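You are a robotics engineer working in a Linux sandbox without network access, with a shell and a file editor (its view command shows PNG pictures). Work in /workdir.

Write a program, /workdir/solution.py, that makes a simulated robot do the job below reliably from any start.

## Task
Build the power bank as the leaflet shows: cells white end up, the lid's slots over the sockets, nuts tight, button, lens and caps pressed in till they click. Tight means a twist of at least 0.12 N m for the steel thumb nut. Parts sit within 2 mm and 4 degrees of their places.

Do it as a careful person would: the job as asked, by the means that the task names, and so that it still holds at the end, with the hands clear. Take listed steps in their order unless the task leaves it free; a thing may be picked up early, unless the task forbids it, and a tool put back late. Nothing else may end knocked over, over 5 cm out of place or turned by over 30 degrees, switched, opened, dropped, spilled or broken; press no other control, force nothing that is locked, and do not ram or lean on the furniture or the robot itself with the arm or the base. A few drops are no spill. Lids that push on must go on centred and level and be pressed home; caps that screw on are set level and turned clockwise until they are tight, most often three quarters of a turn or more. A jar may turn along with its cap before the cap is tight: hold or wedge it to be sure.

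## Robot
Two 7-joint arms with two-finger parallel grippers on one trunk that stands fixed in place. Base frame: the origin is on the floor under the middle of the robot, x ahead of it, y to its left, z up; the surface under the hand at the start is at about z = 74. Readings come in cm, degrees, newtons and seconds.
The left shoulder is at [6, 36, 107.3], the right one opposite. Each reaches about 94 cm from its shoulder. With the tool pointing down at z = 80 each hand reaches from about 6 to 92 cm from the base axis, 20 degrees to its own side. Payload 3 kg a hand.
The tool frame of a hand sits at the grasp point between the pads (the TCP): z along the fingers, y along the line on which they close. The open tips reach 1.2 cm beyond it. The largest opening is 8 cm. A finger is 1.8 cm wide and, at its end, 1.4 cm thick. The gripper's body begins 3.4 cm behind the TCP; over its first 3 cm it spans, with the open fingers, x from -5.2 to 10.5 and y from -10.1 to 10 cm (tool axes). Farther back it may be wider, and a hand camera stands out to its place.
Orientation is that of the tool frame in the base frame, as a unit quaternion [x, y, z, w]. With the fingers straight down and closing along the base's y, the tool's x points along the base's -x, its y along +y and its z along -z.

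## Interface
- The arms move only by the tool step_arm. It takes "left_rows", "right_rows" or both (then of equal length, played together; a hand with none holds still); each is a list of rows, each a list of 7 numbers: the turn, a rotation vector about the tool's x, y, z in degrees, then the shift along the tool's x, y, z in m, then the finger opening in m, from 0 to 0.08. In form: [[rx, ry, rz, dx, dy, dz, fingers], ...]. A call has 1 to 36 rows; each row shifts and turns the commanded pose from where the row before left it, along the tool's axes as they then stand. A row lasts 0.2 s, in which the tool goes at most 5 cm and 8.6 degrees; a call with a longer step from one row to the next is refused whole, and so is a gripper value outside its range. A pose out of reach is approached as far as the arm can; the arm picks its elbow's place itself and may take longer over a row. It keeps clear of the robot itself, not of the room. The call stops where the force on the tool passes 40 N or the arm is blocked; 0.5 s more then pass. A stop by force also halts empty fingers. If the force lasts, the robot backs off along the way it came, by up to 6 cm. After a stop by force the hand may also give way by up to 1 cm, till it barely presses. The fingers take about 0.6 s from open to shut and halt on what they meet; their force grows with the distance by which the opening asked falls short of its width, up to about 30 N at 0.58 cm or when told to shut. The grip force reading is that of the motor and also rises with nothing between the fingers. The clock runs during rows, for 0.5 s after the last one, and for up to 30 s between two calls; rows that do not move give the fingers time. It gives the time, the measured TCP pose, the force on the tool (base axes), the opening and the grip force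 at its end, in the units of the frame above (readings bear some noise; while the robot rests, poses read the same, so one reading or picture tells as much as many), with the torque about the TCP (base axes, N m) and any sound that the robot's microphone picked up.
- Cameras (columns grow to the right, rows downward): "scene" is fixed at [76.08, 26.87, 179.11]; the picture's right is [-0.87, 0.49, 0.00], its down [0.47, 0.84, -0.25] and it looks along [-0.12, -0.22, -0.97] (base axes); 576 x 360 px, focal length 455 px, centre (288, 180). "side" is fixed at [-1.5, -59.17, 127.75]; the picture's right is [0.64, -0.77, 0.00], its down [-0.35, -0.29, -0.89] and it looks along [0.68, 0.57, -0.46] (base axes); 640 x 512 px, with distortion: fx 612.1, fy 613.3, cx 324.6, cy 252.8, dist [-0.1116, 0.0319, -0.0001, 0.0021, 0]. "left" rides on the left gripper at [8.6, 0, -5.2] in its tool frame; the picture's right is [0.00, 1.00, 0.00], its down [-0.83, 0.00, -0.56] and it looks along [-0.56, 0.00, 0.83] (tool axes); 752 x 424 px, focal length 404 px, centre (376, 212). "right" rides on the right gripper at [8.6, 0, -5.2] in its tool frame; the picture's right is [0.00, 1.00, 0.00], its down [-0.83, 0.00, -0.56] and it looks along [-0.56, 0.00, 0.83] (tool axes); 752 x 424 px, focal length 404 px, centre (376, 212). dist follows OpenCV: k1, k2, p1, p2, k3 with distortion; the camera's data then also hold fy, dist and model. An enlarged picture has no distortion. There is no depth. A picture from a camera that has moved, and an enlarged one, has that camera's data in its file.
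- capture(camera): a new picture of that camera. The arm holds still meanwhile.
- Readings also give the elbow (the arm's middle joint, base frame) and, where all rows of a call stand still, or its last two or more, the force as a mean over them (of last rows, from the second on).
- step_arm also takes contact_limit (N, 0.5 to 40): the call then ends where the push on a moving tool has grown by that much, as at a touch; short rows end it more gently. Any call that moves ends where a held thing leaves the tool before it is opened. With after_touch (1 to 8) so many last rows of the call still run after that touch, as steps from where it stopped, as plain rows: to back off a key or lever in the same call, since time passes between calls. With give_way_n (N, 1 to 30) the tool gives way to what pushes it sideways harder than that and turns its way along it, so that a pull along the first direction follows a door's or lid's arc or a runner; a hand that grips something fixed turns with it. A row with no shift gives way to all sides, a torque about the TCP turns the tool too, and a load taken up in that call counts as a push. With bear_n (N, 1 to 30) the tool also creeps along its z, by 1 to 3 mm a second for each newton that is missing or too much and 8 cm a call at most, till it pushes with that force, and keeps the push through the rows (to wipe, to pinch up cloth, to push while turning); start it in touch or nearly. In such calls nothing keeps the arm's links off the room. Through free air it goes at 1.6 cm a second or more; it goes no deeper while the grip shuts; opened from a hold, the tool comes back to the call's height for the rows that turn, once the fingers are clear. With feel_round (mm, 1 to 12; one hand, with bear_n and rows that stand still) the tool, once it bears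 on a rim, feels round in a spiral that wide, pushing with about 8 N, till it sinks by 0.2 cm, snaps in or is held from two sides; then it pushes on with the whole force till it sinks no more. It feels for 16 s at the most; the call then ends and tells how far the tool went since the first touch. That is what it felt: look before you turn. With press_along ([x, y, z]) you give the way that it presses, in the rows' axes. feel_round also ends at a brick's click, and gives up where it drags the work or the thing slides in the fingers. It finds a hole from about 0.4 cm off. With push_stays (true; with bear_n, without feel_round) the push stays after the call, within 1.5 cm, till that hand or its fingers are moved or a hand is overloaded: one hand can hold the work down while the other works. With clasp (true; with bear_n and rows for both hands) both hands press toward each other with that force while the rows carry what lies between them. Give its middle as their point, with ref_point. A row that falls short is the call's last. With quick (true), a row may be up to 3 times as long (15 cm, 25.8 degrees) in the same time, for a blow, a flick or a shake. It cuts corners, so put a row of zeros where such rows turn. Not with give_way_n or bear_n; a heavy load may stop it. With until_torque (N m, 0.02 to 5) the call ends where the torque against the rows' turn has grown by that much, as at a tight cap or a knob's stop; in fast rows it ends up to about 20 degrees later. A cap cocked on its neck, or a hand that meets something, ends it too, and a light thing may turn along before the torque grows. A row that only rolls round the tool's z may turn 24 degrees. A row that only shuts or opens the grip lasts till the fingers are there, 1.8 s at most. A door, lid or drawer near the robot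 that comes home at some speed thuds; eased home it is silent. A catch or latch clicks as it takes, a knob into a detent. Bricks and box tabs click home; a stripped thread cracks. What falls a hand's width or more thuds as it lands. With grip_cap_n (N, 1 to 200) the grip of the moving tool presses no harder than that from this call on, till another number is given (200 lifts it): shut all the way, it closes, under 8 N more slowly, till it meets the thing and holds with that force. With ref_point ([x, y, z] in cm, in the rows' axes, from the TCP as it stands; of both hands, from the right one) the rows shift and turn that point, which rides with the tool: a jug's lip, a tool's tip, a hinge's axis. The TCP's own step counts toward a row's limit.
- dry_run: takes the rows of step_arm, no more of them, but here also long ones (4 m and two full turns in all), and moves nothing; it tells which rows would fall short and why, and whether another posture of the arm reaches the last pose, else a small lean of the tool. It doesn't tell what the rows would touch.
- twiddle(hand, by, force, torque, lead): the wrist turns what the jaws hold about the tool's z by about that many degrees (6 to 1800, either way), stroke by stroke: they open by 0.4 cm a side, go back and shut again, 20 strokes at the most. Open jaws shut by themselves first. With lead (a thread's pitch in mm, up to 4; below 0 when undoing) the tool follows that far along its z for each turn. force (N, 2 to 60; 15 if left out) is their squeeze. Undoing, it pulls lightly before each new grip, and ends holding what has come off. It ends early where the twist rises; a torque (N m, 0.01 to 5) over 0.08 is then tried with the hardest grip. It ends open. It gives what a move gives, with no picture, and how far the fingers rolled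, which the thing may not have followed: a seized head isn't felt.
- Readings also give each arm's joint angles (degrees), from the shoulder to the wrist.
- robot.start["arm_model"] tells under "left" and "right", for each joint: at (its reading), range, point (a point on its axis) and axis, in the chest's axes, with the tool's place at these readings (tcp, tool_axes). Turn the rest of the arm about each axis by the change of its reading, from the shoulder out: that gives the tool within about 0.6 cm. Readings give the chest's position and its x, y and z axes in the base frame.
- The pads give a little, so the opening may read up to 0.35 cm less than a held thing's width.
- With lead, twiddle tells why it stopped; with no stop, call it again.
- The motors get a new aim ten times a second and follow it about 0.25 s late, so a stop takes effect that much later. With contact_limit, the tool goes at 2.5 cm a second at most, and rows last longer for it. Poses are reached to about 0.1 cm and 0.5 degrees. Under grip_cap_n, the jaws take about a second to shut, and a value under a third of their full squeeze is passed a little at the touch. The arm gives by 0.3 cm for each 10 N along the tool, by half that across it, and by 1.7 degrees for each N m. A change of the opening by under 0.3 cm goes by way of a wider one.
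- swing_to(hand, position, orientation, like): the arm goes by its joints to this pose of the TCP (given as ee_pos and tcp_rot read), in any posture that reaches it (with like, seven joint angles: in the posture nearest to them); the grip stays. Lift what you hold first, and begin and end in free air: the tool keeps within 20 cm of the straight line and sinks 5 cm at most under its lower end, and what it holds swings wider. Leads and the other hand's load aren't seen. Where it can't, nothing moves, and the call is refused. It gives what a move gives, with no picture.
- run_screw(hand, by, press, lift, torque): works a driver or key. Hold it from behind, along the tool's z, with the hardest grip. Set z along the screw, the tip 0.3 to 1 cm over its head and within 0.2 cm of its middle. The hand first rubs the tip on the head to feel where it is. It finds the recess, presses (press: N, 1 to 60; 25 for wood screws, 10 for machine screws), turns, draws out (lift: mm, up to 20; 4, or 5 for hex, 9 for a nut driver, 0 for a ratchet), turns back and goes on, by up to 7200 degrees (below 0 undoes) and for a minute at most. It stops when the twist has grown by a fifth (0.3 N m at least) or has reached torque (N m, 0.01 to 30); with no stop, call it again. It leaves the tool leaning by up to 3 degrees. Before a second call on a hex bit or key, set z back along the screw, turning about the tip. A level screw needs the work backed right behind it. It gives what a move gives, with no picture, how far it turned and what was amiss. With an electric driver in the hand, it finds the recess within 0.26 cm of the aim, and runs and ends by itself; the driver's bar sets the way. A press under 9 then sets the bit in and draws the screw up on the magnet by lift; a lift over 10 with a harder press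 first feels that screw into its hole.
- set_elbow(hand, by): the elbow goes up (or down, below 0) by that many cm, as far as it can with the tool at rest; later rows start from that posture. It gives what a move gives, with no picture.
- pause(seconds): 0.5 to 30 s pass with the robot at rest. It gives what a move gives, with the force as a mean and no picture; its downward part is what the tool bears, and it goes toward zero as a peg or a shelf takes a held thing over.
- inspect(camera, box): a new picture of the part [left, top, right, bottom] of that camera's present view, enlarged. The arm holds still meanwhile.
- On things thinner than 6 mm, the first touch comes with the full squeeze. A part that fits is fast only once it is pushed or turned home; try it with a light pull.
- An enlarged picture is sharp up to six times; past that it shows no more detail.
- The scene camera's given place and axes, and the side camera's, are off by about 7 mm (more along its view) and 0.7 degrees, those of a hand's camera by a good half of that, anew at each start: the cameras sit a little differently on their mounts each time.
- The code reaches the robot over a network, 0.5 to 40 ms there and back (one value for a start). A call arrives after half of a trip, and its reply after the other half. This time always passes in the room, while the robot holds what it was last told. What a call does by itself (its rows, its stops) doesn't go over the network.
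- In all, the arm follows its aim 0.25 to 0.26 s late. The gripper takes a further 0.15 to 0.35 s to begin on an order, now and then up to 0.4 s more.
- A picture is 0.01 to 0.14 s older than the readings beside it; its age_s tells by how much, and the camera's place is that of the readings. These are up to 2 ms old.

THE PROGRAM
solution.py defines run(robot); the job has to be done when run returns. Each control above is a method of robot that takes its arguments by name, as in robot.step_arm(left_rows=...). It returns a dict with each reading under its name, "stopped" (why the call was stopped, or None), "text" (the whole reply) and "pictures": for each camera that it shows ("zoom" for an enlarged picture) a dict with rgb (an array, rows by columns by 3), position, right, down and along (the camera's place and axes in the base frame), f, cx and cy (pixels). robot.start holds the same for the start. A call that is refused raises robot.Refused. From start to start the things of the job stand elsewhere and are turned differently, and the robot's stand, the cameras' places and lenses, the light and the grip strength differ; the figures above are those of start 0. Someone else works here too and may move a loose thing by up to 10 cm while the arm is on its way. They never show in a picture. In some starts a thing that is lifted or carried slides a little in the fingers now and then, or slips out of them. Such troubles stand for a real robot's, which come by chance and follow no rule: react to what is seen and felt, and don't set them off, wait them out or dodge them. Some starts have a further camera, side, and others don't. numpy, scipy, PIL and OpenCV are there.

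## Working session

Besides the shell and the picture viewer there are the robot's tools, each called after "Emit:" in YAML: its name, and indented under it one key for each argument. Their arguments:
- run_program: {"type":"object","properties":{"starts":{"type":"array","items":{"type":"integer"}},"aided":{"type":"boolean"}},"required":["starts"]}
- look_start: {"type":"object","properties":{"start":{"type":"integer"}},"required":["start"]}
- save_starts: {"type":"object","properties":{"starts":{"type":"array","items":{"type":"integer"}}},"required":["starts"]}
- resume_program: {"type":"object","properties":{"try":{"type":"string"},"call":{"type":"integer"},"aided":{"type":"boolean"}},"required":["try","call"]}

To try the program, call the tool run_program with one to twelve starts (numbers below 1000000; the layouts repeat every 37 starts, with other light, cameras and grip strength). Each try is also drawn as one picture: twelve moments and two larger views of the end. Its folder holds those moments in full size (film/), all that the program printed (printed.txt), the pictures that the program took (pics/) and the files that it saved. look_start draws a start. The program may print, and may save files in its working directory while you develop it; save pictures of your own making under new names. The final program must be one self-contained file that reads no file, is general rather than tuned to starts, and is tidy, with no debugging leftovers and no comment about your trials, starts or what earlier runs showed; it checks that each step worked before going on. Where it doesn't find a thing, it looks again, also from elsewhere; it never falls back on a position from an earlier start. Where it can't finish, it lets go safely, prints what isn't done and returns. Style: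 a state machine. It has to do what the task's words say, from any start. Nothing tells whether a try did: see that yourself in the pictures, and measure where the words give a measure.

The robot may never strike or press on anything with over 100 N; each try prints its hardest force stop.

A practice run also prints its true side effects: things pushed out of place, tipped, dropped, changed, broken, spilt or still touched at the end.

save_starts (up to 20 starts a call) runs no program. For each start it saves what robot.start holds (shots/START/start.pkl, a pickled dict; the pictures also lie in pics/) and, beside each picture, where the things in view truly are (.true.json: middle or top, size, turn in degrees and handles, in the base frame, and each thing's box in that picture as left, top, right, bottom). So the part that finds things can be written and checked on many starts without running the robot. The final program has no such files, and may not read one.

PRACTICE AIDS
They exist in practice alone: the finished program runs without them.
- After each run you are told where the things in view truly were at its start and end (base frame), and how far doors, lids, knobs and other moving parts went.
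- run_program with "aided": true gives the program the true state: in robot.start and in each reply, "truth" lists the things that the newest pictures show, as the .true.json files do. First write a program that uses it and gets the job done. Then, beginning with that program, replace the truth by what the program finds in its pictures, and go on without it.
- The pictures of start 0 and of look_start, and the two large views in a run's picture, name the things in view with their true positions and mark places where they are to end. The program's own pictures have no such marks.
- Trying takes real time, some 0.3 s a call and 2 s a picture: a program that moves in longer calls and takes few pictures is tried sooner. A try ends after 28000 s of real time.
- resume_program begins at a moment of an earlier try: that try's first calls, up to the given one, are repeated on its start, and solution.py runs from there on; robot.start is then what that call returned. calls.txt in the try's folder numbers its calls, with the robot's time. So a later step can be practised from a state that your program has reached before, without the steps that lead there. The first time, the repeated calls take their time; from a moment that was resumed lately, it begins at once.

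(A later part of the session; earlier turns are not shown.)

```bash
cd /workdir; cat src/i_plan.py
```

```text
# ----------------------------------------------------------------------------------------------
# The leaflet's steps, and the search for the cheapest run of moves that gets a part to its place
# ----------------------------------------------------------------------------------------------

@dataclass(eq=False)
class Step:
    kind: Kind
    place: tuple        # in the base's frame
    entry: float        # how far over its place the part begins to fit closely
    drop: float         # from how far over its place it may be let go
    stand: float        # how far over its place it may be when it meets something, and still be rightly entered


LID_SEAT = 8.87
BANK_ROOM = Shape().block(0, 0, 0, 12, 9.8, 6.2)
STEPS = [
    *(Step(CELL, (k * CELL_PITCH, y, 1.1), 1.5, 1.3, 0.5) for y in (ROW_Y, -ROW_Y) for k in (-1.5, 1.5, -0.5, 0.5)),
    Step(CHARGER, (0, 0, 1.1), 2.05, 1.45, 0.5),
    *(Step(BAR, (0, y, 7.03), 0.8, 0.85, 0.3) for y in (ROW_Y, -ROW_Y)),
    Step(SOCKET_BOARD, (0, 0, 7.89), 2.4, 1.3, 0.5),
    Step(SLEEVE, (0, 0, 1.1), 7.0, 0.1, 0.18),
    Step(LID, (0, 0, LID_SEAT), 1.45, 0.75, 0.3),
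    *(Step(NUT, (x, 0, LID_SEAT + 0.72), 0.75, 0.3, 0.64) for x in (-STUD_X, STUD_X)),
    Step(BUTTON, (-1.3, 1.7, 9.13), 0.5, 0.15, 0.24),
    Step(LENS, (1.3, 1.7, 9.03), 0.6, 0.15, 0.3),
    *(Step(CAP, (x, -1.7, 9.1), 0.52, 0.15, 0.24) for x in (-1.3, 1.3)),
]
FITS = [(0.7, 0.35, 0.0), (0.45, 0.15, 0.7), (0.22, 0.08, 2.0)]     # a finger's gap, its margin, and their cost
SHUT = [(0.0, 0.12, 0.0)]
BODY_MARGINS = [(1.0, 0.0), (0.5, 1.5), (0.25, 4.0)]                # the gripper's margin, and its cost
MAX_TILT, MAX_SLOPE, MAX_LEAN = 52, 20, 10
HAND_OVER_COST, PUT_DOWN_COST, SNATCH_COST, DRAG_COST = 4.0, 3.0, 14.0, 32.0
AWKWARD = 25.0          # the cost from which it may pay to move a neighbour away first
MEETING_POINT = np.array([52.0, -2.0, TABLE + 14])


@dataclass(eq=False)
class Held:
    hand: Hand
    kind: Kind
    hold: Hold

    @property
    def part(self):
        return Part(self.kind, self.hand.pose @ inverse(self.hold.grip))


@dataclass(eq=False)
class Move:
    name: str
    cost: float
    hand: Hand
    tool: np.ndarray        # the hand's pose at the moment that matters
    opening: float
    part: Part              # and the part's
    result: object          # a Held, a loose Part, or None where the plan ends
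    rise: float = 0.0       # how far over that pose the fingers have to stay
    slide: np.ndarray = None    # the level stretch that the hand makes at the end of its way down
    hold: Hold = None       # the one that it was planned with


def hover_over(tool):
    """The pose over this one at which the fingers are above every loose thing."""
    return raised(tool, max(4.0, TABLE + 10.2 - tool[2, 3]))


def leaned_out(hand, tool, most=MAX_LEAN):
    """The pose turned a little about the fingertips so that the arm reaches it more easily."""
    tips = apply(tool, (0, 0, FINGER_TIP))
    angle = min(2.7 * (hand.stretch(tool) - MAX_STRETCH + 1.2), most)
    return shift(*tips) @ leaning(tipped(hand.heading(tips), angle)) @ shift(*-tips) @ tool


class Site:
    """The surroundings of a point on the table."""

    def __init__(self, things, centre, radius=12):
        self.things = things
        self.fine, self.coarse = Relief(things, centre, radius, 0.05), Relief(things, centre, radius + 28, 0.25)

    def stance(self, hand, tool, width, drop=0.0, fits=FITS):
        """The best (cost, opening, rise) with which a hand fits at a pose, or at most `drop` over it. None if it can't."""
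        fingers = []
        for gap, margin, cost in fits:
            opening = min(width + 2 * gap, MAX_OPENING)
            rise = max(self.fine.intrusion(apply(tool, finger_points(width, opening)), margin) + 0.1, 0.0)
            fingers += [(cost, opening, rise)] * int(rise <= drop)
            if not rise:
                break
        body = body_points(hand, tool) if fingers else None
        for margin, extra in BODY_MARGINS if fingers else []:
            if (least := self.coarse.intrusion(body, margin) + 0.15) <= drop:
                return min((cost + extra + 2.5 * max(rise, least), opening, max(rise, least)) for cost, opening, rise in fingers)
        return None


def cheapest(moves):
    return min(filter(None, moves), key=lambda move: move.cost, default=None)


class Planner:
    """Plans for parts of one kind: to a step's place or, with no step, out of the way to a bare patch of the table."""

    def __init__(self, rig, things, kind, step=None, place=None):
        self.rig, self.things, self.kind, self.step, self.place = rig, things, kind, step, place
        self.site, self.seat = cache(self.site), cache(self.seat)

    def site(self, part, radius=12):
        """The surroundings of a loose part, or with None those of the step's place."""
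        if part is None:
            return Site(self.things, self.place[:3, 3])
        return Site([thing for thing in self.things if thing[1] is not part.pose], part.middle, radius)

    def strain(self, hand, tool, max_slope=MAX_SLOPE):
        """How awkward a pose near the table is for a hand, or None if it won't do."""
        tilt, slope = angle_between(tool[:3, 2], -EZ), abs(90 - angle_between(tool[:3, 1], EZ))
        if tilt > MAX_TILT or slope > max_slope or not hand.reaches(tool):
            return None
        return tilt / 30 + slope / 10 + 0.25 * max(0.0, hand.stretch(tool) - 66) + abs(hand.roll(tool)) / 200

    def at(self, name, site, hand, hold, part, pose, result, drop=0.0):
        """The move in which a hand has this hold on a part at a pose, or None."""
        tool = pose @ hold.grip
        if tool[2, 2] > -0.5:
            return None
        if name == "pick" and hand.stretch(tool) > MAX_STRETCH - 1.2:
            tool = leaned_out(hand, tool)
        strain = self.strain(hand, tool, MAX_SLOPE * (1 + hold.rough))
        if strain is None or not (stance := site.stance(hand, tool, hold.width, drop)):
            return None
        cost, opening, rise = stance
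        cost += 3 * hold.width * abs(tool[2, 1]) * (name == "pick" and abs(pose[2, 2]) > 0.999)     # the pads would meet it askew
        if name == "pick" and rise:
            tool, rise = raised(tool, rise), 0.0
            result = Held(hand, self.kind, replace(hold, grip=inverse(pose) @ tool))
        slide = np.zeros(3)
        if name == "pick" and self.kind is SLEEVE and hold.width < 1 and abs(pose[2, 2]) < 0.9:     # a finger goes into the lying tube
            slide = 2.4 * unit((part.middle - tool[:3, 3]) @ pose[:3, 2] * pose[:3, 2] * [1, 1, 0])
            if not (hand.reaches(mouth := shift(*-slide) @ tool) and site.stance(hand, mouth, hold.width)):
                return None
        return Move(name, strain + cost, hand, tool, opening, part or Part(self.kind, pose), result, rise, slide, hold)

    def pick(self, part, hand, hold):
        site, held, best = self.site(part), Held(hand, self.kind, hold), None
        drop = 0.3 if abs(part.pose[2, 2]) < 0.9 else 0.0
        moves = filter(None, (self.at("pick", site, hand, hold, part, part.pose @ t, held, drop) for t in self.kind.turns))
        for move in sorted(moves, key=lambda move: move.cost):
            if best is None or move.cost + hold.cost < best.cost:
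                move.cost += hold.cost + 3 * part.hidden((hover_over(move.tool) @ hand.mount)[:3, 3], site.things)
                best = cheapest([best, move])
        return best

    def easy_to_pick(self, part, limit):
        return any((move := self.pick(part, hand, hold)) and move.cost < limit
                   for hold in sorted(self.kind.holds, key=lambda hold: hold.cost) if hold.cost < limit
                   for hand in self.rig.hands)

    def seat(self, hand, hold, target=None):
        if not self.step or not hold.seats:
            return None
        poses = [self.place @ t for t in self.kind.turns] if target is None else [target.pose]
        drop = self.step.drop + (0 if hold in self.kind.holds else 0.25)     # a hold as it turned out gets some leeway
        return cheapest(self.at("carry", self.site(None), hand, hold, None, pose, None, drop) for pose in poses)

    @cached_property
    def relief(self):
        return table_relief(self.things)

    @cached_property
    def free_site(self):
        """The middle of the widest bare patch of table that both hands reach, and its surroundings."""
        relief, spots = self.relief, np.array(list(itertools.product(range(40, 66), range(-26, 22))), float)
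        column, row = np.round((spots - relief.corner) / relief.pitch).astype(int).T
        low, tall = (cv2.distanceTransform(np.uint8(relief.widened[0] < height), cv2.DIST_L2, 5)[row, column] * relief.pitch
                     for height in (0.1, 3.5))
        room = 2 * np.minimum(low, 4.5 + self.kind.size / 2) + np.minimum(tall, 14)
        spot = spots[np.argmax(room - 0.1 * np.linalg.norm(spots - (52, -4), axis=1))]
        return spot, Site(self.things, spot)

    def put_down(self, held, rest):
        spot, site = self.free_site
        steady, rough = any(rest is park for park in self.kind.parks), held.hold.rough
        parts = [Part(self.kind, self.kind.resting(rest, *spot, TABLE, yaw), 1.0, sure=steady, leeway=0.25 * self.kind.size * rough)
                 for yaw in range(0, 360, 15)]
        move = cheapest(self.at("put_down", site, held.hand, held.hold, part, part.pose, part if self.step and not rough else None,
                                0.6 if rough else 0.15) for part in parts if site.fine.intrusion(part.skin, 1.0) < 0.05)
        if move:
            move.cost += PUT_DOWN_COST + 2 * (not steady)
        return move

    def hand_over(self, held, hold):
        giver, taker = held.hand, self.rig.other(held.hand)
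        own, other = ((round(h.width, 2), min(h.width + 1.2, MAX_OPENING)) for h in (held.hold, hold))
        grips = [grip for t in self.kind.turns if (grip := t @ hold.grip)[:3, 2] @ held.hold.grip[:3, 2] < 0.05]
        grips.sort(key=lambda grip: 2 * grip[:3, 2] @ held.hold.grip[:3, 2] - grip[:3, 0] @ held.hold.grip[:3, 0])
        for grip in grips[:5:2] if len(grips) > 4 else grips:
            if not grippers_clash(inverse(held.hold.grip) @ grip, own, other):
                apart = angle_between(grip[:3, 2], held.hold.grip[:3, 2])
                across = giver.side * (grip[:3, 2] - held.hold.grip[:3, 2])
                level = frame(MEETING_POINT, EY, -EX) @ inverse(frame(self.kind.middle, across, held.hold.grip[:3, 0]))
                moves = []
                for angle in range(0, 360, 15):
                    pose = shift(*MEETING_POINT) @ turn(EY, angle) @ shift(*-MEETING_POINT) @ level
                    tools = [(giver, pose @ held.hold.grip), (taker, pose @ grip)]
                    if all(tool[2, 2] < 0.15 and abs(tool[0, 2]) < 0.6 and abs(hand.roll(tool)) < 130 for hand, tool in tools):
                        rise = max(0.0, *(self.relief.shortfall(body_points(hand, tool @ shift(0, 0, -back)), LOW_HEIGHT)
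                                          for hand, tool in tools for back in (0, 11)))
                        if all(hand.reaches(raised(tool, rise)) for hand, tool in tools):
                            cost = sum(abs(tool_yaw(tool)) / 150 + abs(tool[0, 2]) for _, tool in tools) + (180 - apart) / 60
                            moves.append(Move("hand_over", HAND_OVER_COST + hold.cost + cost + rise / 20, taker, raised(pose @ grip, rise),
                                              other[1], Part(self.kind, raised(pose, rise)), Held(taker, self.kind, hold), hold=hold))
                if moves:
                    return cheapest(moves)
        return None

    def snatch(self, part, site=None, step=15, tilts=TILTS):
        """The best way to get hold of a part anyhow, square to it or not, so as to take it to the bare patch."""
        site, skin, options = site or self.site(part), part.skin, []
        closings = [turn(EZ, yaw_of(part.pose) + yaw)[:3, 1] for yaw in range(0, 180, step)]
        closings += [axis for axis in part.pose[:3, :3].T if 0.05 < abs(axis[2]) < 0.6]
        for closing, share in itertools.product(closings, (0, 0.2, -0.2) if self.kind.small else (0, 0.18, -0.18, 0.33, -0.33)):
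            level = frame(part.middle, EZ - closing[2] * closing, np.cross(closing, EZ)) @ shift(share * self.kind.size)
            points = apply(inverse(level), skin)
            points = points[np.abs(points[:, 0]) < FINGER_HALF_WIDTH + 0.1]
            if not len(points) or points[:, 0].min() > -0.3 or points[:, 0].max() < 0.3:
                continue
            _, ys, zs = points[points[:, 2] > points[:, 2].max() - 2.4 + 2.5 * abs(closing[2])].T
            faces = zs[ys < ys.min() + 0.15], zs[ys > ys.max() - 0.15]
            width, height = round(np.ptp(ys), 1), min(face.min() + 0.6 * np.ptp(face) for face in faces)
            between = inverse(part.pose) @ level @ shift(0, (ys.min() + ys.max()) / 2, height)
            skew = min(angle_between(way * closing, axis) for axis in part.pose[:3, :3].T for way in (1, -1))
            extra = SNATCH_COST + 3 * abs(share) + 0.04 * skew * (self.kind.symmetry > ROUND) + 0.3 * max(width - self.kind.breadth, 0)
            widest = 2.5 * self.kind.breadth if self.kind.small else 4.4 - 4 * abs(share) if self.kind is BAR else MAX_OPENING - 0.5
            if width < widest:
                options += [Hold(between @ plain.grip, width, plain.cost + extra, lay=placed(part.pose, 0))
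                            for plain in from_above(-0.38, width, tilts)]
        best = None
        for hold, hand in itertools.product(sorted(options, key=lambda hold: hold.cost), self.rig.hands):
            held = Held(hand, self.kind, hold)
            if (best is None or hold.cost < best.cost) and (move := self.at("pick", site, hand, hold, part, part.pose, held, 0.36)):
                move.cost += hold.cost
                best = cheapest([best, move])
        return best

    def presses(self, site, part):
        """Poses in which a hand can rest its shut fingertips on a part, as (cost, hand, pose, lever), best first."""
        found = []
        outward = min(self.rig.hands, key=lambda hand: distance(hand.shoulder, part.middle)).heading(part.middle)
        leans = [-EZ, *(tipped(outward + heading, tilt) for tilt in (12, 24, 36, 48) for heading in range(0, 360, 45)),
                 *(tipped(outward + heading, tilt) for tilt in (30, 39, 42, 45, 51) for heading in (-10, 0, 10))]
        levers = [part.pose[:3, :2] @ spot for spot in itertools.product((0, 1.5, -1.5, 3, -3), (0, 0.65, -0.65))] \
            if self.kind is BAR else [np.zeros(3)]
        points = [np.r_[(part.middle + lever)[:2], top_of([part.body], (part.middle + lever)[None])[0]] for lever in levers]
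        for direction, yaw in itertools.product(leans, range(0, 360, 45)):
            tool = pointing((0, 0, 0), direction, yaw + (yaw_of(part.pose) if direction[2] == -1 else outward))
            tips = apply(tool, finger_points(0.0, 0.0))
            lowest = tips[tips[:, 2] < tips[:, 2].min() + 0.02].mean(0)
            for hand, (lever, point) in itertools.product(self.rig.hands, zip(levers, points)):
                if (strain := self.strain(hand, pose := placed(tool, point - lowest))) is not None:
                    found.append((strain + 0.3 * math.hypot(*lever) + 2 * abs(lever @ part.pose[:3, 1]), hand, pose, lever))
        fitting = (press for press in sorted(found, key=lambda press: press[0]) if site.stance(*press[1:3], 0.0, fits=SHUT))
        return list(itertools.islice(fitting, 60))

    def drag(self, part):
        """Slides a flat part under the fingertips toward where it can be gripped, one or two straight legs away."""
        site, skin = self.site(part, 26), part.skin
        presses = self.presses(site, part)
        stuck = max(site.fine.intrusion(skin, 0), 0) + 0.1
        rest = max(self.kind.rests, key=lambda rest: rest[2, :3] @ part.pose[2, :3])
        heading = yaw_of(part.pose @ inverse(rest))

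        def legs(start, step, lengths):
            for way in (turn(EZ, heading + angle)[:3, 0] for angle in range(0, 360, step)):
                free = itertools.takewhile(lambda t: site.fine.intrusion(skin + start + t * way, 0) < stuck, np.arange(0.5, 20, 0.5))
                yield from (t * way for t in free if t in lengths)

        @cache
        def ending(x, y):
            end = Part(self.kind, self.kind.resting(rest, part.middle[0] + x, part.middle[1] + y, TABLE, heading))
            if site.fine.intrusion(end.skin, 0.7) > 0.05:
                return math.inf
            move = self.snatch(end, site, 45, (0, 28, -28)) if self.kind is not SLEEVE else cheapest(
                self.at("pick", site, hand, hold, end, end.pose @ t, None)
                for hand, hold, t in itertools.product(self.rig.hands, SLEEVE.holds, SLEEVE.turns))
            return move.cost if move else math.inf

        @cache
        def sliding(*slide):
            for cost, hand, tool, _ in sorted(presses, key=lambda press: press[0] - 0.2 * press[3] @ unit(slide)):
                if all(hand.reaches(pose) and site.stance(hand, pose, 0.0, fits=SHUT)
                       for pose in (shift(*(t * np.array(slide))) @ tool for t in (1, 0.6, 0.3))):
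                    return Move("drag", DRAG_COST + cost, hand, tool, 0.0, part, None, slide=np.array(slide))
            return None

        firsts = [np.zeros(3), *legs(np.zeros(3), 45, (3, 6, 9))] if presses else []
        ways = [(0.15 * (np.linalg.norm(first) + np.linalg.norm(second)) + first.any(), first if first.any() else second, first + second)
                for first in firsts for second in legs(first, 15, (3, 4.5, 6, 9, 12, 15, 18))]
        least, best = math.inf, None
        for effort, slide, whole in sorted(ways, key=lambda way: way[0]):
            if effort < least and (cost := effort + ending(*np.round(whole[:2] / 1.5) * 1.5)) < least and (move := sliding(*slide)):
                least, best = cost, move
        return best

    def outlook(self, node):
        """A lower bound of what it still costs to get a part in."""
        if node is None:
            return 0.0
        move = isinstance(node, Held) and self.seat(node.hand, node.hold)
        return min(move.cost if move else math.inf, self.least + PUT_DOWN_COST * isinstance(node, Held))

    @cached_property
    def plainest_seat(self):
        holds = sorted(self.kind.holds, key=lambda hold: hold.cost)
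        return cheapest(self.seat(hand, hold) for hold in holds for hand in self.rig.hands)

    @property
    def least(self):
        return self.plainest_seat.cost if self.plainest_seat else 0.0

    def options(self, node):
        """What may follow on a node, as (its least cost, what it leads to, the function that works it out)."""
        if isinstance(node, Part):
            for hand, hold in itertools.product(self.rig.hands, self.kind.holds):
                yield hold.cost + self.outlook(Held(hand, self.kind, hold)), (hand, hold), partial(self.pick, node, hand, hold)
            if any(pose is node.pose for _, pose in self.things):
                yield SNATCH_COST + PUT_DOWN_COST + self.least, node, partial(self.snatch, node)
                yield DRAG_COST, None, partial(self.drag, node)
        elif node.hold.rough:
            yield PUT_DOWN_COST + self.least, None, partial(self.put_down, node, node.hold.lay)
        else:
            yield 0.0, None, partial(self.seat, node.hand, node.hold)
            for k, rest in enumerate(self.kind.rests):
                yield PUT_DOWN_COST + self.least, k if self.step else None, partial(self.put_down, node, rest)
            for hold in self.kind.holds:
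                held = Held(self.rig.other(node.hand), self.kind, hold)
                yield HAND_OVER_COST + hold.cost + self.outlook(held), (held.hand, hold), partial(self.hand_over, node, hold)

    def route(self, starts):
        """The cheapest moves from one of these nodes (loose parts, or a held one) to the place, or None."""
        queue, reached, order = [], set(), itertools.count()

        def offer(node, spent, moves):
            for bound, key, work_out in self.options(node):
                heapq.heappush(queue, (spent + bound, next(order), spent, moves, key, work_out))

        for start in starts:
            offer(start, 0.0, [])
        while queue:
            _, _, spent, moves, key, work_out = heapq.heappop(queue)
            if key in reached:
                continue
            if work_out is None and key is None:
                return moves
            if work_out is None:
                reached.add(key)
                offer(moves[-1].result, spent, moves)
            elif move := work_out():
                spent += move.cost
                heapq.heappush(queue, (spent + self.outlook(move.result), next(order), spent, [*moves, move], key, None))
        return None


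def next_route(rig, bench, steps, datum, held):
    """The moves to make next: those of the first step, unless a part lies on the bank or would be hemmed in by it."""
    def planner(kind, without=None):
        things = bench.things(but=without)
        if kind is steps[0].kind:
            return Planner(rig, things, kind, steps[0], datum @ shift(*steps[0].place))
        return Planner(rig, things, kind)

    def route_for(parts):
        def cost(route):
            return sum(move.cost for move in route) if route else math.inf

        best = planner(parts[0].kind).route(parts)
        gaps = {other: min(distance(other.middle, part.middle) for part in parts)
                for other in bench.loose if other not in parts and other.kind.parks}
        for other in sorted(gaps, key=gaps.get)[:3] if cost(best) > AWKWARD else []:
            if gaps[other] < 15 and (then := cost(planner(parts[0].kind, other).route(parts))) < cost(best) - PUT_DOWN_COST:
                if cost(aside := Planner(rig, bench.things(), other.kind).route([other])) + then < cost(best):
                    return aside
        return best

    def doomed(part):
        before = list(itertools.takewhile(lambda step: step.kind is not part.kind, steps))
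        if part.doomed is None:
            later = [other.body for other in bench.loose if KINDS.index(other.kind) >= KINDS.index(part.kind)]
            bank = [(step.kind.shape, datum @ shift(*step.place)) for step in before]
            part.doomed = (distance(part.middle[:2], datum[:2, 3]) < 22 and (part.kind.small or part.kind is BAR)
                           and not Planner(rig, bench.fixed() + bank + later, part.kind).easy_to_pick(part, 4.5))
        return part.doomed and any(not step.kind.small for step in before)

    if held:
        return planner(held.kind).route([held])
    on_bank = [part for part in bench.loose if BANK_ROOM.holds_any(apply(inverse(datum), part.skin), 0)]
    rescues = (route_for([part]) for part in itertools.chain(on_bank, filter(doomed, bench.loose)))
    return next(filter(None, rescues), None) or route_for([part for part in bench.loose if part.kind is steps[0].kind])
```

```bash
cd /workdir; cat src/g_finding.py; cat src/c_models.py
```

```text
# ----------------------------------------------------------------------------------------------
# Finding things in pictures
# ----------------------------------------------------------------------------------------------

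BASE, TRAY, RACK, LEAFLET = base_shape(), tray_shape(), rack_shape(), leaflet_shape()
LEAST_MERIT = 0.2
STANDING = [1, 1, 0.02, 0.05, 0.05, 5]       # the spread of a pose that is free only on its level


def showing(views, shape, pose, screens=(), most=6):
    """The views that show most of a shape."""
    points = apply(pose, shape.points[::3])
    shares = [view.shows(points, screens=screens).mean() for view in views]
    return [views[k] for k in np.argsort(shares)[::-1][:most] if shares[k] > max(0.05, 0.3 * max(shares))]


def find_furniture(wide_views, views, shape, yaws, screens=(), last_seen=None):
    """The pose of a large thing that stands on the table, or None."""
    def fitted(guess):
        near = showing(views, shape, guess)
        pose = fit_pose(near, shape, guess, STANDING, 0.6, screens) if near else guess
        return (support(near, shape, pose, screens, 0.1) if near else 0.0), pose

    found = [(0.35, None)] + ([] if last_seen is None else [fitted(last_seen)])
    if found[-1][0] < 0.55:
        found += map(fitted, sweep(wide_views, shape, [flat(68, -5, TABLE, yaw) for yaw in yaws], (35, 52), 0.5, 5))
    return max(found, key=lambda pair: pair[0])[1]


def top_of(things, points):
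    """The height of the highest of the things over each point, or the table's."""
    tops = np.full(len(points), TABLE)
    for shape, pose in things:
        for normals, offsets in shape.solids:
            normals = normals @ pose[:3, :3].T
            room = offsets + normals @ pose[:3, 3] - points[:, :2] @ normals[:, :2].T
            heights = room / np.where(np.abs(normals[:, 2]) < 1e-6, 1e-6, normals[:, 2])
            up = normals[:, 2] > -1e-6
            top = heights[:, up].min(1)
            tops = np.where(top >= heights[:, ~up].max(1), np.maximum(tops, top), tops)
    return tops


def colour_match(views, part, screens=()):
    """How far the pictures have the part's colour at its place, and not all round it."""
    kind, points = part.kind, part.skin[::1 + len(part.kind.shape.skin) // 150]
    inside, around = [np.zeros(1)], [np.zeros(1)]
    for view in views:
        if (shown := view.shows(points, screens=screens)).any():
            middle, pixels = view.project(part.middle), view.project(points)
            inside.append(kind.likeness(view.colours(middle + 0.8 * (pixels[shown] - middle))[0]))
            rim = cv2.convexHull(np.float32(pixels))[:, 0] - middle
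            rim *= 1 + 0.7 * view.scale(part.middle) / np.linalg.norm(rim, axis=1, keepdims=True)
            around.append(kind.likeness(view.colours(middle + rim)[0]))
    spill = np.concatenate(around).mean() * (kind.likeness(TABLE_LAB) < 0.1)
    inside = np.sort(np.concatenate(inside))
    return max(float(inside[len(inside) // 2:].mean() - 1.5 * spill), 0.0)


def fit_part(views, kind, guess, reach_cm, screens, lean=0.0):
    """Fits a part that is free on its level, and may lean by about so many degrees."""
    pose = fit_pose(views, kind.shape, guess, [0.5, 0.5, 0.02 + 0.04 * lean, 0.1 + lean, 0.1 + lean, 10], reach_cm,
                    screens, about=shift(*apply(guess, kind.middle)))
    hits = edge_hits(views, kind.shape, pose, screens, 0.04)
    unscreened = sum(len(view.visible_edges(kind.shape, pose)[0]) for view in views)
    return Part(kind, pose, hits.sum() / max(len(hits), 0.65 * unscreened, 20), float((hits - 0.45).sum()))


def right_way_round(views, part, screens):
    """The part, turned over or round if its details show that it lies otherwise than its outline suggests."""
    def evidence(pose):
        pose = fit_pose(views, part.kind.shape, pose, [0.05, 0.05, 0.05, 0.5, 0.5, 0.5], 0.1, screens)
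        return (edge_hits(views, part.kind.shape, pose, screens, 0.05) - 0.45).sum(), pose

    best = (evidence(part.pose)[0] + 4, part.pose)
    part.pose = max([best, *(evidence(part.pose @ mistake) for mistake in part.kind.mistakes)], key=lambda pair: pair[0])[1]
    return part


def fit_resting(views, kind, point, radius, levels, screens, step, lean=0):
    """The way in which a part of this kind rests on one of the levels near a point, as far as the views bear it out."""
    turn_step = float(np.clip(math.degrees(4 * step / kind.size), 7.5, 20))
    guesses = (sweep(views, kind.shape, [kind.resting(rest, *point[:2], level, yaw) for level in levels
                                         for yaw in kind.yaws(rest, turn_step)], radius, step, 2) for rest in kind.rests)
    return max((fit_part(views, kind, guess, (1.3 + 0.15 * lean) * step, screens, lean) for guess in itertools.chain(*guesses)),
               key=lambda part: part.evidence)


def fit_anyhow(views, kind, point, radius, screens):
    """The same for a part that may be at any height and turned any way."""
    step, centre = 0.11 if kind.small else 0.27, shift(*kind.middle)
    paints = [cv2.morphologyEx(np.float32(kind.likeness(view.colours())), cv2.MORPH_CLOSE,
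                               np.ones((1 + 2 * round(step * view.scale(point)),) * 2)) for view in views]
    poses = [shift(*point) @ attitude @ inverse(centre) for attitude in kind.attitudes]
    jolts = [centre @ twist(sign * six) @ inverse(centre) for six in np.diag([1.5 * step] * 3 + [14] * 3) for sign in (1, -1)]
    best, guesses = Part(kind, poses[0], evidence=-math.inf), rummage(views, paints, kind.shape, poses, radius, step, 20)
    for _ in range(5):
        fit = max((fit_part(views, kind, guess, 1.5 * step, screens, 10) for guess in guesses), key=lambda part: part.evidence)
        if fit.evidence < best.evidence + 2:
            break
        best, guesses = fit, [fit.pose @ change for change in kind.mistakes + jolts]
    return best


def seeds(view, taken, kind, ground, relief):
    """Points where a picture has something unexplained of this kind's colour, as (worth, point)."""
    scale = view.f / (view.eye[2] - TABLE)
    likeness = kind.likeness(view.colours()) * ~taken[::2, ::2]
    if kind.small:
        edges = cv2.magnitude(*cv2.split(view.edge_field(1))[:2]) * ~taken
        for shape, pose in ground:
            for pixel in np.round(view.project(apply(pose, shape.edges(apply(inverse(pose), view.eye))[0]))).astype(int).tolist():
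                cv2.circle(edges, pixel, round(max(0.62 * shape.spacing, 0.15) * scale), 0, -1)
        likeness = likeness * cv2.GaussianBlur(cv2.pyrDown(edges), (0, 0), 0.12 * scale)
    likeness = cv2.GaussianBlur(np.float32(likeness), (0, 0), min(0.3 * kind.size, 0.6) * scale / 2)
    rows, columns = np.nonzero((likeness == cv2.dilate(likeness, np.ones((7, 7)))) & (likeness > 0.02))
    for pixel, worth in zip(2.0 * np.c_[columns, rows], likeness[rows, columns]):
        ray = view.on_level(pixel, TABLE + kind.middle[2] + np.arange(-0.01, 10, 0.1)[:, None])
        point = ray[relief.intrusion(ray[:, None], 0) + kind.middle[2] > 0][-1]
        if within_reach(point):
            yield worth, point


def within_reach(point):
    return math.hypot(point[0] - 6, abs(point[1]) - 36) < 92 and abs(point[1]) < 68 and point[0] > 34


def crowded(part, others, margin):
    """Whether a part's middle lies in one of the others, or within the margin of it."""
    return any(other.kind.shape.holds_any(apply(inverse(other.pose), part.middle[None]), margin) for other in others)


def lookalikes(kind):
    return (NUT, LENS) if kind in (NUT, LENS) else (kind,)


class Bench:
    """What stands and lies on the table."""

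    def __init__(self, base):
        self.base = base
        self.furniture = {}         # the pose of each large thing's shape
        self.built = []
        self.loose = []
        self.doubtful = []          # likenesses of parts that were passed over for better ones
        self.strangers = []         # what the hands have met since the last survey, as (shape, pose)

    def ground(self):
        """What parts may lie on."""
        return [(shape, pose) for shape, pose in self.furniture.items() if shape is not LEAFLET]

    def fixed(self):
        return [(BASE, self.base), *self.furniture.items(), *(part.body for part in self.built)]

    def things(self, but=None):
        return self.fixed() + self.strangers + [part.body for part in self.loose if part is not but]

    def missing(self, kind):
        return kind.count - sum(part.kind is kind for part in self.built + self.loose)

    def in_doubt(self, kind):
        return kind.count - sum(part.kind is kind for part in self.built + self.loose if part.sure or part in self.built)

    def levels(self, foot, radius):
        """The heights of what a part with its foot near this point is likeliest to lie on."""
        around = foot + radius * np.array([[0, 0, 0], *(turn(EZ, angle)[:3, 0] for angle in range(0, 360, 30))])
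        tops = np.unique(top_of([thing for thing in self.fixed() if thing[0] is not LEAFLET], around).round(2))
        return sorted(tops, key=lambda top: abs(top - foot[2]))[:2]

    def sunk(self, part):
        """Whether a part would reach into the table or the fixture."""
        low = part.skin[part.skin[:, 2] < TABLE + 1]
        return part.foot[2] < TABLE - 0.2 or BASE.holds_any(apply(inverse(self.base), low), -0.2)

    def homes(self):
        """The places that tray and rack hold ready, as (kind, pose)."""
        tray, rack = self.furniture.get(TRAY), self.furniture.get(RACK)
        homes = [] if rack is None else [(CELL, rack @ shift(x, y, 0.4)) for x, y in RACK_HOLES]
        if tray is not None:
            homes += [(CHARGER, tray @ shift(-7.5, 8.5, 0.4) @ turn(EX, lean)) for lean in (-3.3, 3.3)]
            homes += [(SOCKET_BOARD, tray @ shift(-7.5, 0, 2.16)), (LID, tray @ shift(6.5, 7, 2.16))]
        return homes

    def plug_homes(self):
        """The same for the plugs, which are too small to be told from their holes in a survey."""
        tray = self.furniture.get(TRAY)
        return [] if tray is None else [(kind, tray @ shift(x, -8.5, 0.79)) for kind, x in zip([*PLUGS, CAP], TRAY_HOLES)]

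    def adopt(self, candidates):
        """Takes the best candidates that are still wanted and not in the place of another thing."""
        for part in sorted(candidates, key=lambda part: (not part.sure, -part.score)):
            if part.score <= LEAST_MERIT or part.middle[2] < top_of(self.ground(), part.middle[None])[0] or crowded(part, self.built, 0):
                continue
            if self.missing(part.kind) > 0 and not crowded(part, self.loose, 0 if part.sure else 0.5):
                part.sure |= part.kind in (CELL, SLEEVE) and part.pose[2, 2] > 0.995 and part.score > 0.45
                self.loose.append(part)
            else:
                part.sure = False
                self.doubtful.append(part)

    def suspect(self):
        """The thing to have a close look at next, if there is one."""
        known, unsure = ([part for part in self.loose if part.sure == sure] for sure in (True, False))
        spare = [part for part in self.doubtful if any(map(self.missing, lookalikes(part.kind))) and not crowded(part, known, 0.5)]
        return max(unsure or spare, key=lambda part: part.score, default=None)

    def replace(self, suspect, part):
        """Takes note of what a close look has shown in a suspect's place: a part, or None."""
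        def others(parts):
            return [other for other in parts if other.kind not in lookalikes(suspect.kind)
                    or distance(other.middle, suspect.middle) > 0.8]

        parts, self.loose, self.doubtful = others(self.loose), [], others(self.doubtful)
        self.adopt(parts + ([part] if part else []))
        self.doubtful = [other for other in self.doubtful if other is not part]

    def rated(self, views, part):
        part.score *= math.sqrt(colour_match(views, part, self.things()))
        return part

    def confirmed(self, views, part):
        """The part as these views show it near the pose it is thought to have."""
        near = showing(views, part.kind.shape, part.pose, self.fixed(), 4)
        if not near:
            return Part(part.kind, part.pose)
        seen = fit_part(near, part.kind, part.pose, 0.25, self.fixed())
        seen = seen if part.kind is CHARGER else self.rated(near, seen)
        if part.sure and distance(seen.middle, part.middle) < 0.15:
            seen.pose, seen.sure = part.pose, True
        seen.sure |= part.kind in (SOCKET_BOARD, LID) and seen.score > 0.45
        return seen

    def take_stock(self, wide_views, views, likely=()):
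        """Finds all that is on the table in the pictures of a survey. Some parts may be given as likely."""
        furniture, known = self.furniture, [part for part in self.loose if part.sure]
        self.furniture, self.loose, self.doubtful, self.strangers = {}, [], [], []
        for shape, yaws in ((LEAFLET, np.arange(-125, -54, 2.5)), (TRAY, np.arange(-135, -44, 2.5)),
                            (RACK, np.arange(-180, 0, 6))):
            if (pose := find_furniture(wide_views, views, shape, yaws, self.fixed(), furniture.get(shape))) is not None:
                self.furniture[shape] = pose
        for view in wide_views + views:
            view.balance(self.fixed())
        for expected in (likely, known, [Part(kind, pose) for kind, pose in self.homes()]):
            seen = [self.confirmed(views, part) for part in expected if self.missing(part.kind)]
            self.adopt(part for part in seen if part.score > 1.75 * LEAST_MERIT)
        self.doubtful += [replace(part, sure=False) for part in known] + [Part(*home, 0.25) for home in self.plug_homes()]
        for group in ([SLEEVE, SOCKET_BOARD, CHARGER, LID], [CELL, BAR], [NUT, BUTTON, LENS, CAP]):
            self.adopt(self.candidates(views, wide_views if SLEEVE in group else views, list(filter(self.in_doubt, group))))

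    def candidates(self, views, seed_views, kinds):
        """Fits parts of these kinds wherever the seed views have their colour. The best spots also count as doubtful."""
        ground = [thing for thing in self.fixed() if thing[0] is not LEAFLET]
        relief, peaks = table_relief(ground), {kind: [] for kind in kinds}
        others = [thing for thing in self.things() if all(thing[0] is not shape or thing[1] is not pose for shape, pose in ground)]
        for view in seed_views if kinds else []:
            taken = view.cover(others, 0.15) | ~view.open
            for kind in kinds:
                alike = [part.body for part in self.built if kind.likeness(np.float32(part.kind.colour)) > 0.05]
                peaks[kind] += seeds(view, taken | view.cover(alike + [(BASE, self.base)] * (kind is CAP), 0.15), kind, ground, relief)
        for kind in kinds:
            tried, radius = [], 0.45 * kind.size + 0.2
            for worth, point in sorted(peaks[kind], key=lambda peak: -peak[0]):
                if len(tried) < self.in_doubt(kind) + 5 and all(distance(point[:2], other) > min(0.6 * kind.size, 3) for other in tried):
                    tried.append(point[:2])
                    foot = point - kind.middle[2] * EZ
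                    upright, levels = kind.resting(UPRIGHT, *foot), self.levels(foot, radius)
                    self.doubtful += [Part(kind, upright, 0.1 * worth, leeway=0.5 + 0.15 * kind.size)] * (len(tried) <= 3)
                    if near := showing(views, kind.shape, upright, self.fixed(), 4):
                        yield self.rated(near, fit_resting(near, kind, point, radius, levels, self.things(),
                                                           0.1 if kind.small else 0.25, 4 * (len(levels) > 1 and kind is BAR)))

    def identify(self, views, suspect):
        """The part that close views show best in about a suspect's place."""
        def best_of(parts):
            return max((Part(part.kind, part.pose) if self.sunk(part) else part for part in parts), key=lambda part: part.score)

        size, screens, kinds = suspect.kind.size, self.things(but=suspect), lookalikes(suspect.kind)
        levels = self.levels(suspect.foot, 0.45 * size + 0.2)
        best = best_of(fit_resting(views, kind, suspect.middle, 0.7 + 0.1 * size + suspect.leeway, levels, screens,
                                   0.05 if kind.small else 0.15) for kind in kinds)
        for fits in ([lambda: fit_part(views, suspect.kind, suspect.pose, 0.25, screens, 6)],
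                     [partial(fit_anyhow, views, kind, suspect.middle, 1.9 + 0.15 * size, screens) for kind in kinds]):
            if best.score < 0.85:
                askew = best_of(fit() for fit in fits)
                best = askew if askew.evidence >= best.evidence and askew.score > best.score + 0.08 else best
        return right_way_round(views, best, screens)


# ----------------------------------------------------------------------------------------------
# The kit's dimensions. A part's frame has x along its length and z up, as it sits in the power bank.
# The base's frame stands on the table, with x to the robot's right and y away from it.
# ----------------------------------------------------------------------------------------------

TABLE = 74.0
STUD_X, STUD_TOP, THREAD_PITCH = 3.8, 10.27, 0.8      # the pitch in mm
ROW_Y, CELL_PITCH, POCKET_TOP = 1.65, 2.1, 2.6
RACK_HOLES = [(x, y) for x in (-6.6, -2.2, 2.2, 6.6) for y in (-2.4, 2.4)]
TRAY_HOLES = [-1.5, 3.0, 7.2, 11.2]                   # for the button, the lens and the two caps
FINGER_HALF_WIDTH, FINGER_THICKNESS, FINGER_TIP = 0.87, 1.43, 1.2


def base_shape():
    shape = Shape(0.27).box(0, 0, 0, 0.51, 12.38, 8.78, foot=False).block(0, 0, 0.5, 0.9, 9.6, 6.0)
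    for s in (-1, 1):
        shape.box(s * 7.28, 0, 0, 0.23, 2.18, 2.355, foot=False).barrel(s * 7.405, 0, 0.23, 0.52, 0.458, rims=(0, 1))
        shape.box(s * 5.324, 0, 0.51, 0.985, 0.922, 3.965, foot=False)
        shape.box(0, s * 3.53, 0.51, 0.985, 5.97, 0.922, foot=False)
        shape.barrel(s * STUD_X, 0, 1.0, 10.04, 0.248, rims=(0, 0))
        shape.barrel(s * STUD_X, 0, 10.04, STUD_TOP, 0.248, 0.103, rims=(0, 1))
        shape.rectangle(0, s * 1.646, 2.592, 8.452, 2.177).rectangle(0, s * 1.646, 1.076, 8.197, 0.716)
        for k in (-1, 1):
            shape.block(0, s * 1.646 + k * 1.04, 0.9, 2.592, 8.452, 0.1)
        for k in range(-2, 3):
            shape.block(k * 2.088, s * 1.646, 0.9, 2.592, 0.1, 2.177)
    return shape


def tray_shape():
    shape = Shape(0.6).box(0, 0, 0, 1.38, 27, 23, foot=False)
    shape.circle(TRAY_HOLES[0], -8.5, 1.38, 0.39).circle(TRAY_HOLES[1], -8.5, 1.38, 0.55)
    return shape.rectangle(TRAY_HOLES[2], -8.5, 1.38, 1.33, 0.58).rectangle(TRAY_HOLES[3], -8.5, 1.38, 1.33, 0.58)


def rack_shape():
    shape = Shape(0.45).box(0, 0, 0, 2.0, 18, 9.6, foot=False)
    for x, y in RACK_HOLES:
        shape.circle(x, y, 2.0, 0.95)
    return shape


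def leaflet_shape():
    """The leaflet's leaning board with its printed frames; the origin is the middle of its foot."""
    shape = Shape(0.8).box(0, 14.85, -0.3, 0, 42, 29.7, foot=False)
    for y in (0.85, 9.6, 18.25):
        shape.line((-20.15, y, 0), (20.15, y, 0))
    for k in range(6):
        shape.line(((k - 2.5) * 8.07, 9.6 if k in (2, 4) else 0.85, 0), ((k - 2.5) * 8.07, 26.8, 0))
    return shape.moved(shift(0, 0, 0.25) @ turn(EX, 60)).block(0, 9.7, 0, 0.2, 42, 19.4)


def finger_edges(opening):
    """The edges of a hand's own fingers that face its camera, in the tool's frame."""
    shape = Shape(0.08)
    for s in (-1, 1):
        pad = opening / 2
        for y in (pad + 0.948, pad + FINGER_THICKNESS):
            shape.line((FINGER_HALF_WIDTH, s * y, -0.4), (FINGER_HALF_WIDTH, s * y, 0.8))
        shape.line((FINGER_HALF_WIDTH, s * (pad + 0.1), -0.51), (FINGER_HALF_WIDTH, s * (pad + 0.9), -0.51))
        shape.line((0.7, s * (pad + 0.1), 1.146), (0.7, s * (pad + 1.25), 1.146))
    return shape


def finger_solids(opening):
    shape = Shape()
    for s in (-1, 1):
        shape.block(0, s * (opening / 2 + 0.68), -0.6, 1.1, 1.76, 1.54)
        shape.block(0, s * (opening / 2 + 1.2), -3.4, -0.5, 2.1, 2.6)
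    return shape


def cell_shape():
    shape = Shape(0.12).barrel(0, 0, 0, 0.1, 0.77, 0.908, rims=(1, 0)).barrel(0, 0, 0.1, 6.4, 0.908, rims=(0, 0))
    return shape.barrel(0, 0, 6.4, 6.5, 0.908, 0.758, rims=(0, 1)).circle(0, 0, 6.5, 0.397)


def charger_shape():
    shape = Shape(0.15).box(0, 0, 0, 6.0, 5.78, 0.15)
    for s in (-1, 1):
        shape.box(s * 1.3, s * 0.23, 2.6, 3.8, 1.2, 0.3).box(-s * 0.9, s * 0.14, 2.72, 3.72, 1.0, 0.12)
        shape.line((-2.1, s * 0.08, 0.77), (2.1, s * 0.08, 0.77))
    return shape


def bar_shape():
    shape = Shape(0.15).box(0, 0, 0, 0.86, 8.49, 2.2).rectangle(0, 0, 0.86, 7.6, 0.715)
    for k in range(4):
        shape.circle((k - 1.5) * CELL_PITCH, 0, 0.86, 0.213)
    return shape


def socket_board_shape():
    shape = Shape(0.15).box(0, 0, 0, 0.15, 8.8, 5.0, corner=0.35)
    shape.box(0, 0, 0.15, 0.917, 3.0, 1.39).box(-1.3, 1.7, 0.15, 0.69, 0.8, 0.8)
    for s in (-1, 1):
        shape.circle(s * STUD_X, 0, 0.15, 0.287).box(s * 1.3, -1.7, 0.15, 0.907, 1.36, 0.596)
    return shape


def sleeve_shape():
    shape = Shape(0.25)
    for z in (0, 7.73):
        shape.rectangle(0, 0, z, 9.57, 5.97, corner=0.55).rectangle(0, 0, z, 9.2, 5.6, corner=0.4)
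    for s in (-1, 1):
        shape.block(0, s * 2.892, 0, 7.73, 9.1, 0.185).block(s * 4.692, 0, 0, 7.73, 0.185, 5.5)
        for t in (-1, 1):
            shape.barrel(s * 4.435, t * 2.635, 0, 7.73, 0.35, rims=(0, 0))
    return shape


def lid_shape():
    shape = Shape(0.15).box(0, 0, 0, 0.7, 9.6, 6.0, corner=0.5).rectangle(0, 0, 0.7, 2.99, 1.19)
    for z in (0, 0.7):
        shape.circle(-1.3, 1.7, z, 0.366).circle(1.3, 1.7, z, 0.518)
        for s in (-1, 1):
            shape.circle(s * STUD_X, 0, z, 0.277).rectangle(s * 1.3, -1.7, z, 1.246, 0.506)
    return shape


def nut_shape():
    shape = Shape(0.07).barrel(0, 0, 0, 0.3, 0.56, rims=(1, 0)).barrel(0, 0, 0.3, 0.427, 0.82, 0.913, rims=(1, 0))
    shape.barrel(0, 0, 0.427, 1.173, 0.913, rims=(0, 0)).barrel(0, 0, 1.173, 1.3, 0.913, 0.82, rims=(0, 1))
    return shape.circle(0, 0, 1.3, 0.286).circle(0, 0, 0, 0.286)


def plug_shape(stem, head, top, crown):
    shape = Shape(0.07).barrel(0, 0, 0, 0.16, stem - 0.1, stem, rims=(1, 0)).barrel(0, 0, 0.16, 0.59, stem, rims=(0, 1))
    return shape.barrel(0, 0, 0.59, 1.275, head, rims=(1, top > 1.4)).barrel(0, 0, 1.275, top, head, crown, rims=(0, 1))


def cap_shape():
    shape = Shape(0.07, outline_only=True).box(0, 0, 0.637, 1.365, 1.55, 0.957).box(0, 0, 0.165, 0.637, 1.21, 0.46)
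    return shape.box(0, 0, 0, 0.165, 1.01, 0.26)
```

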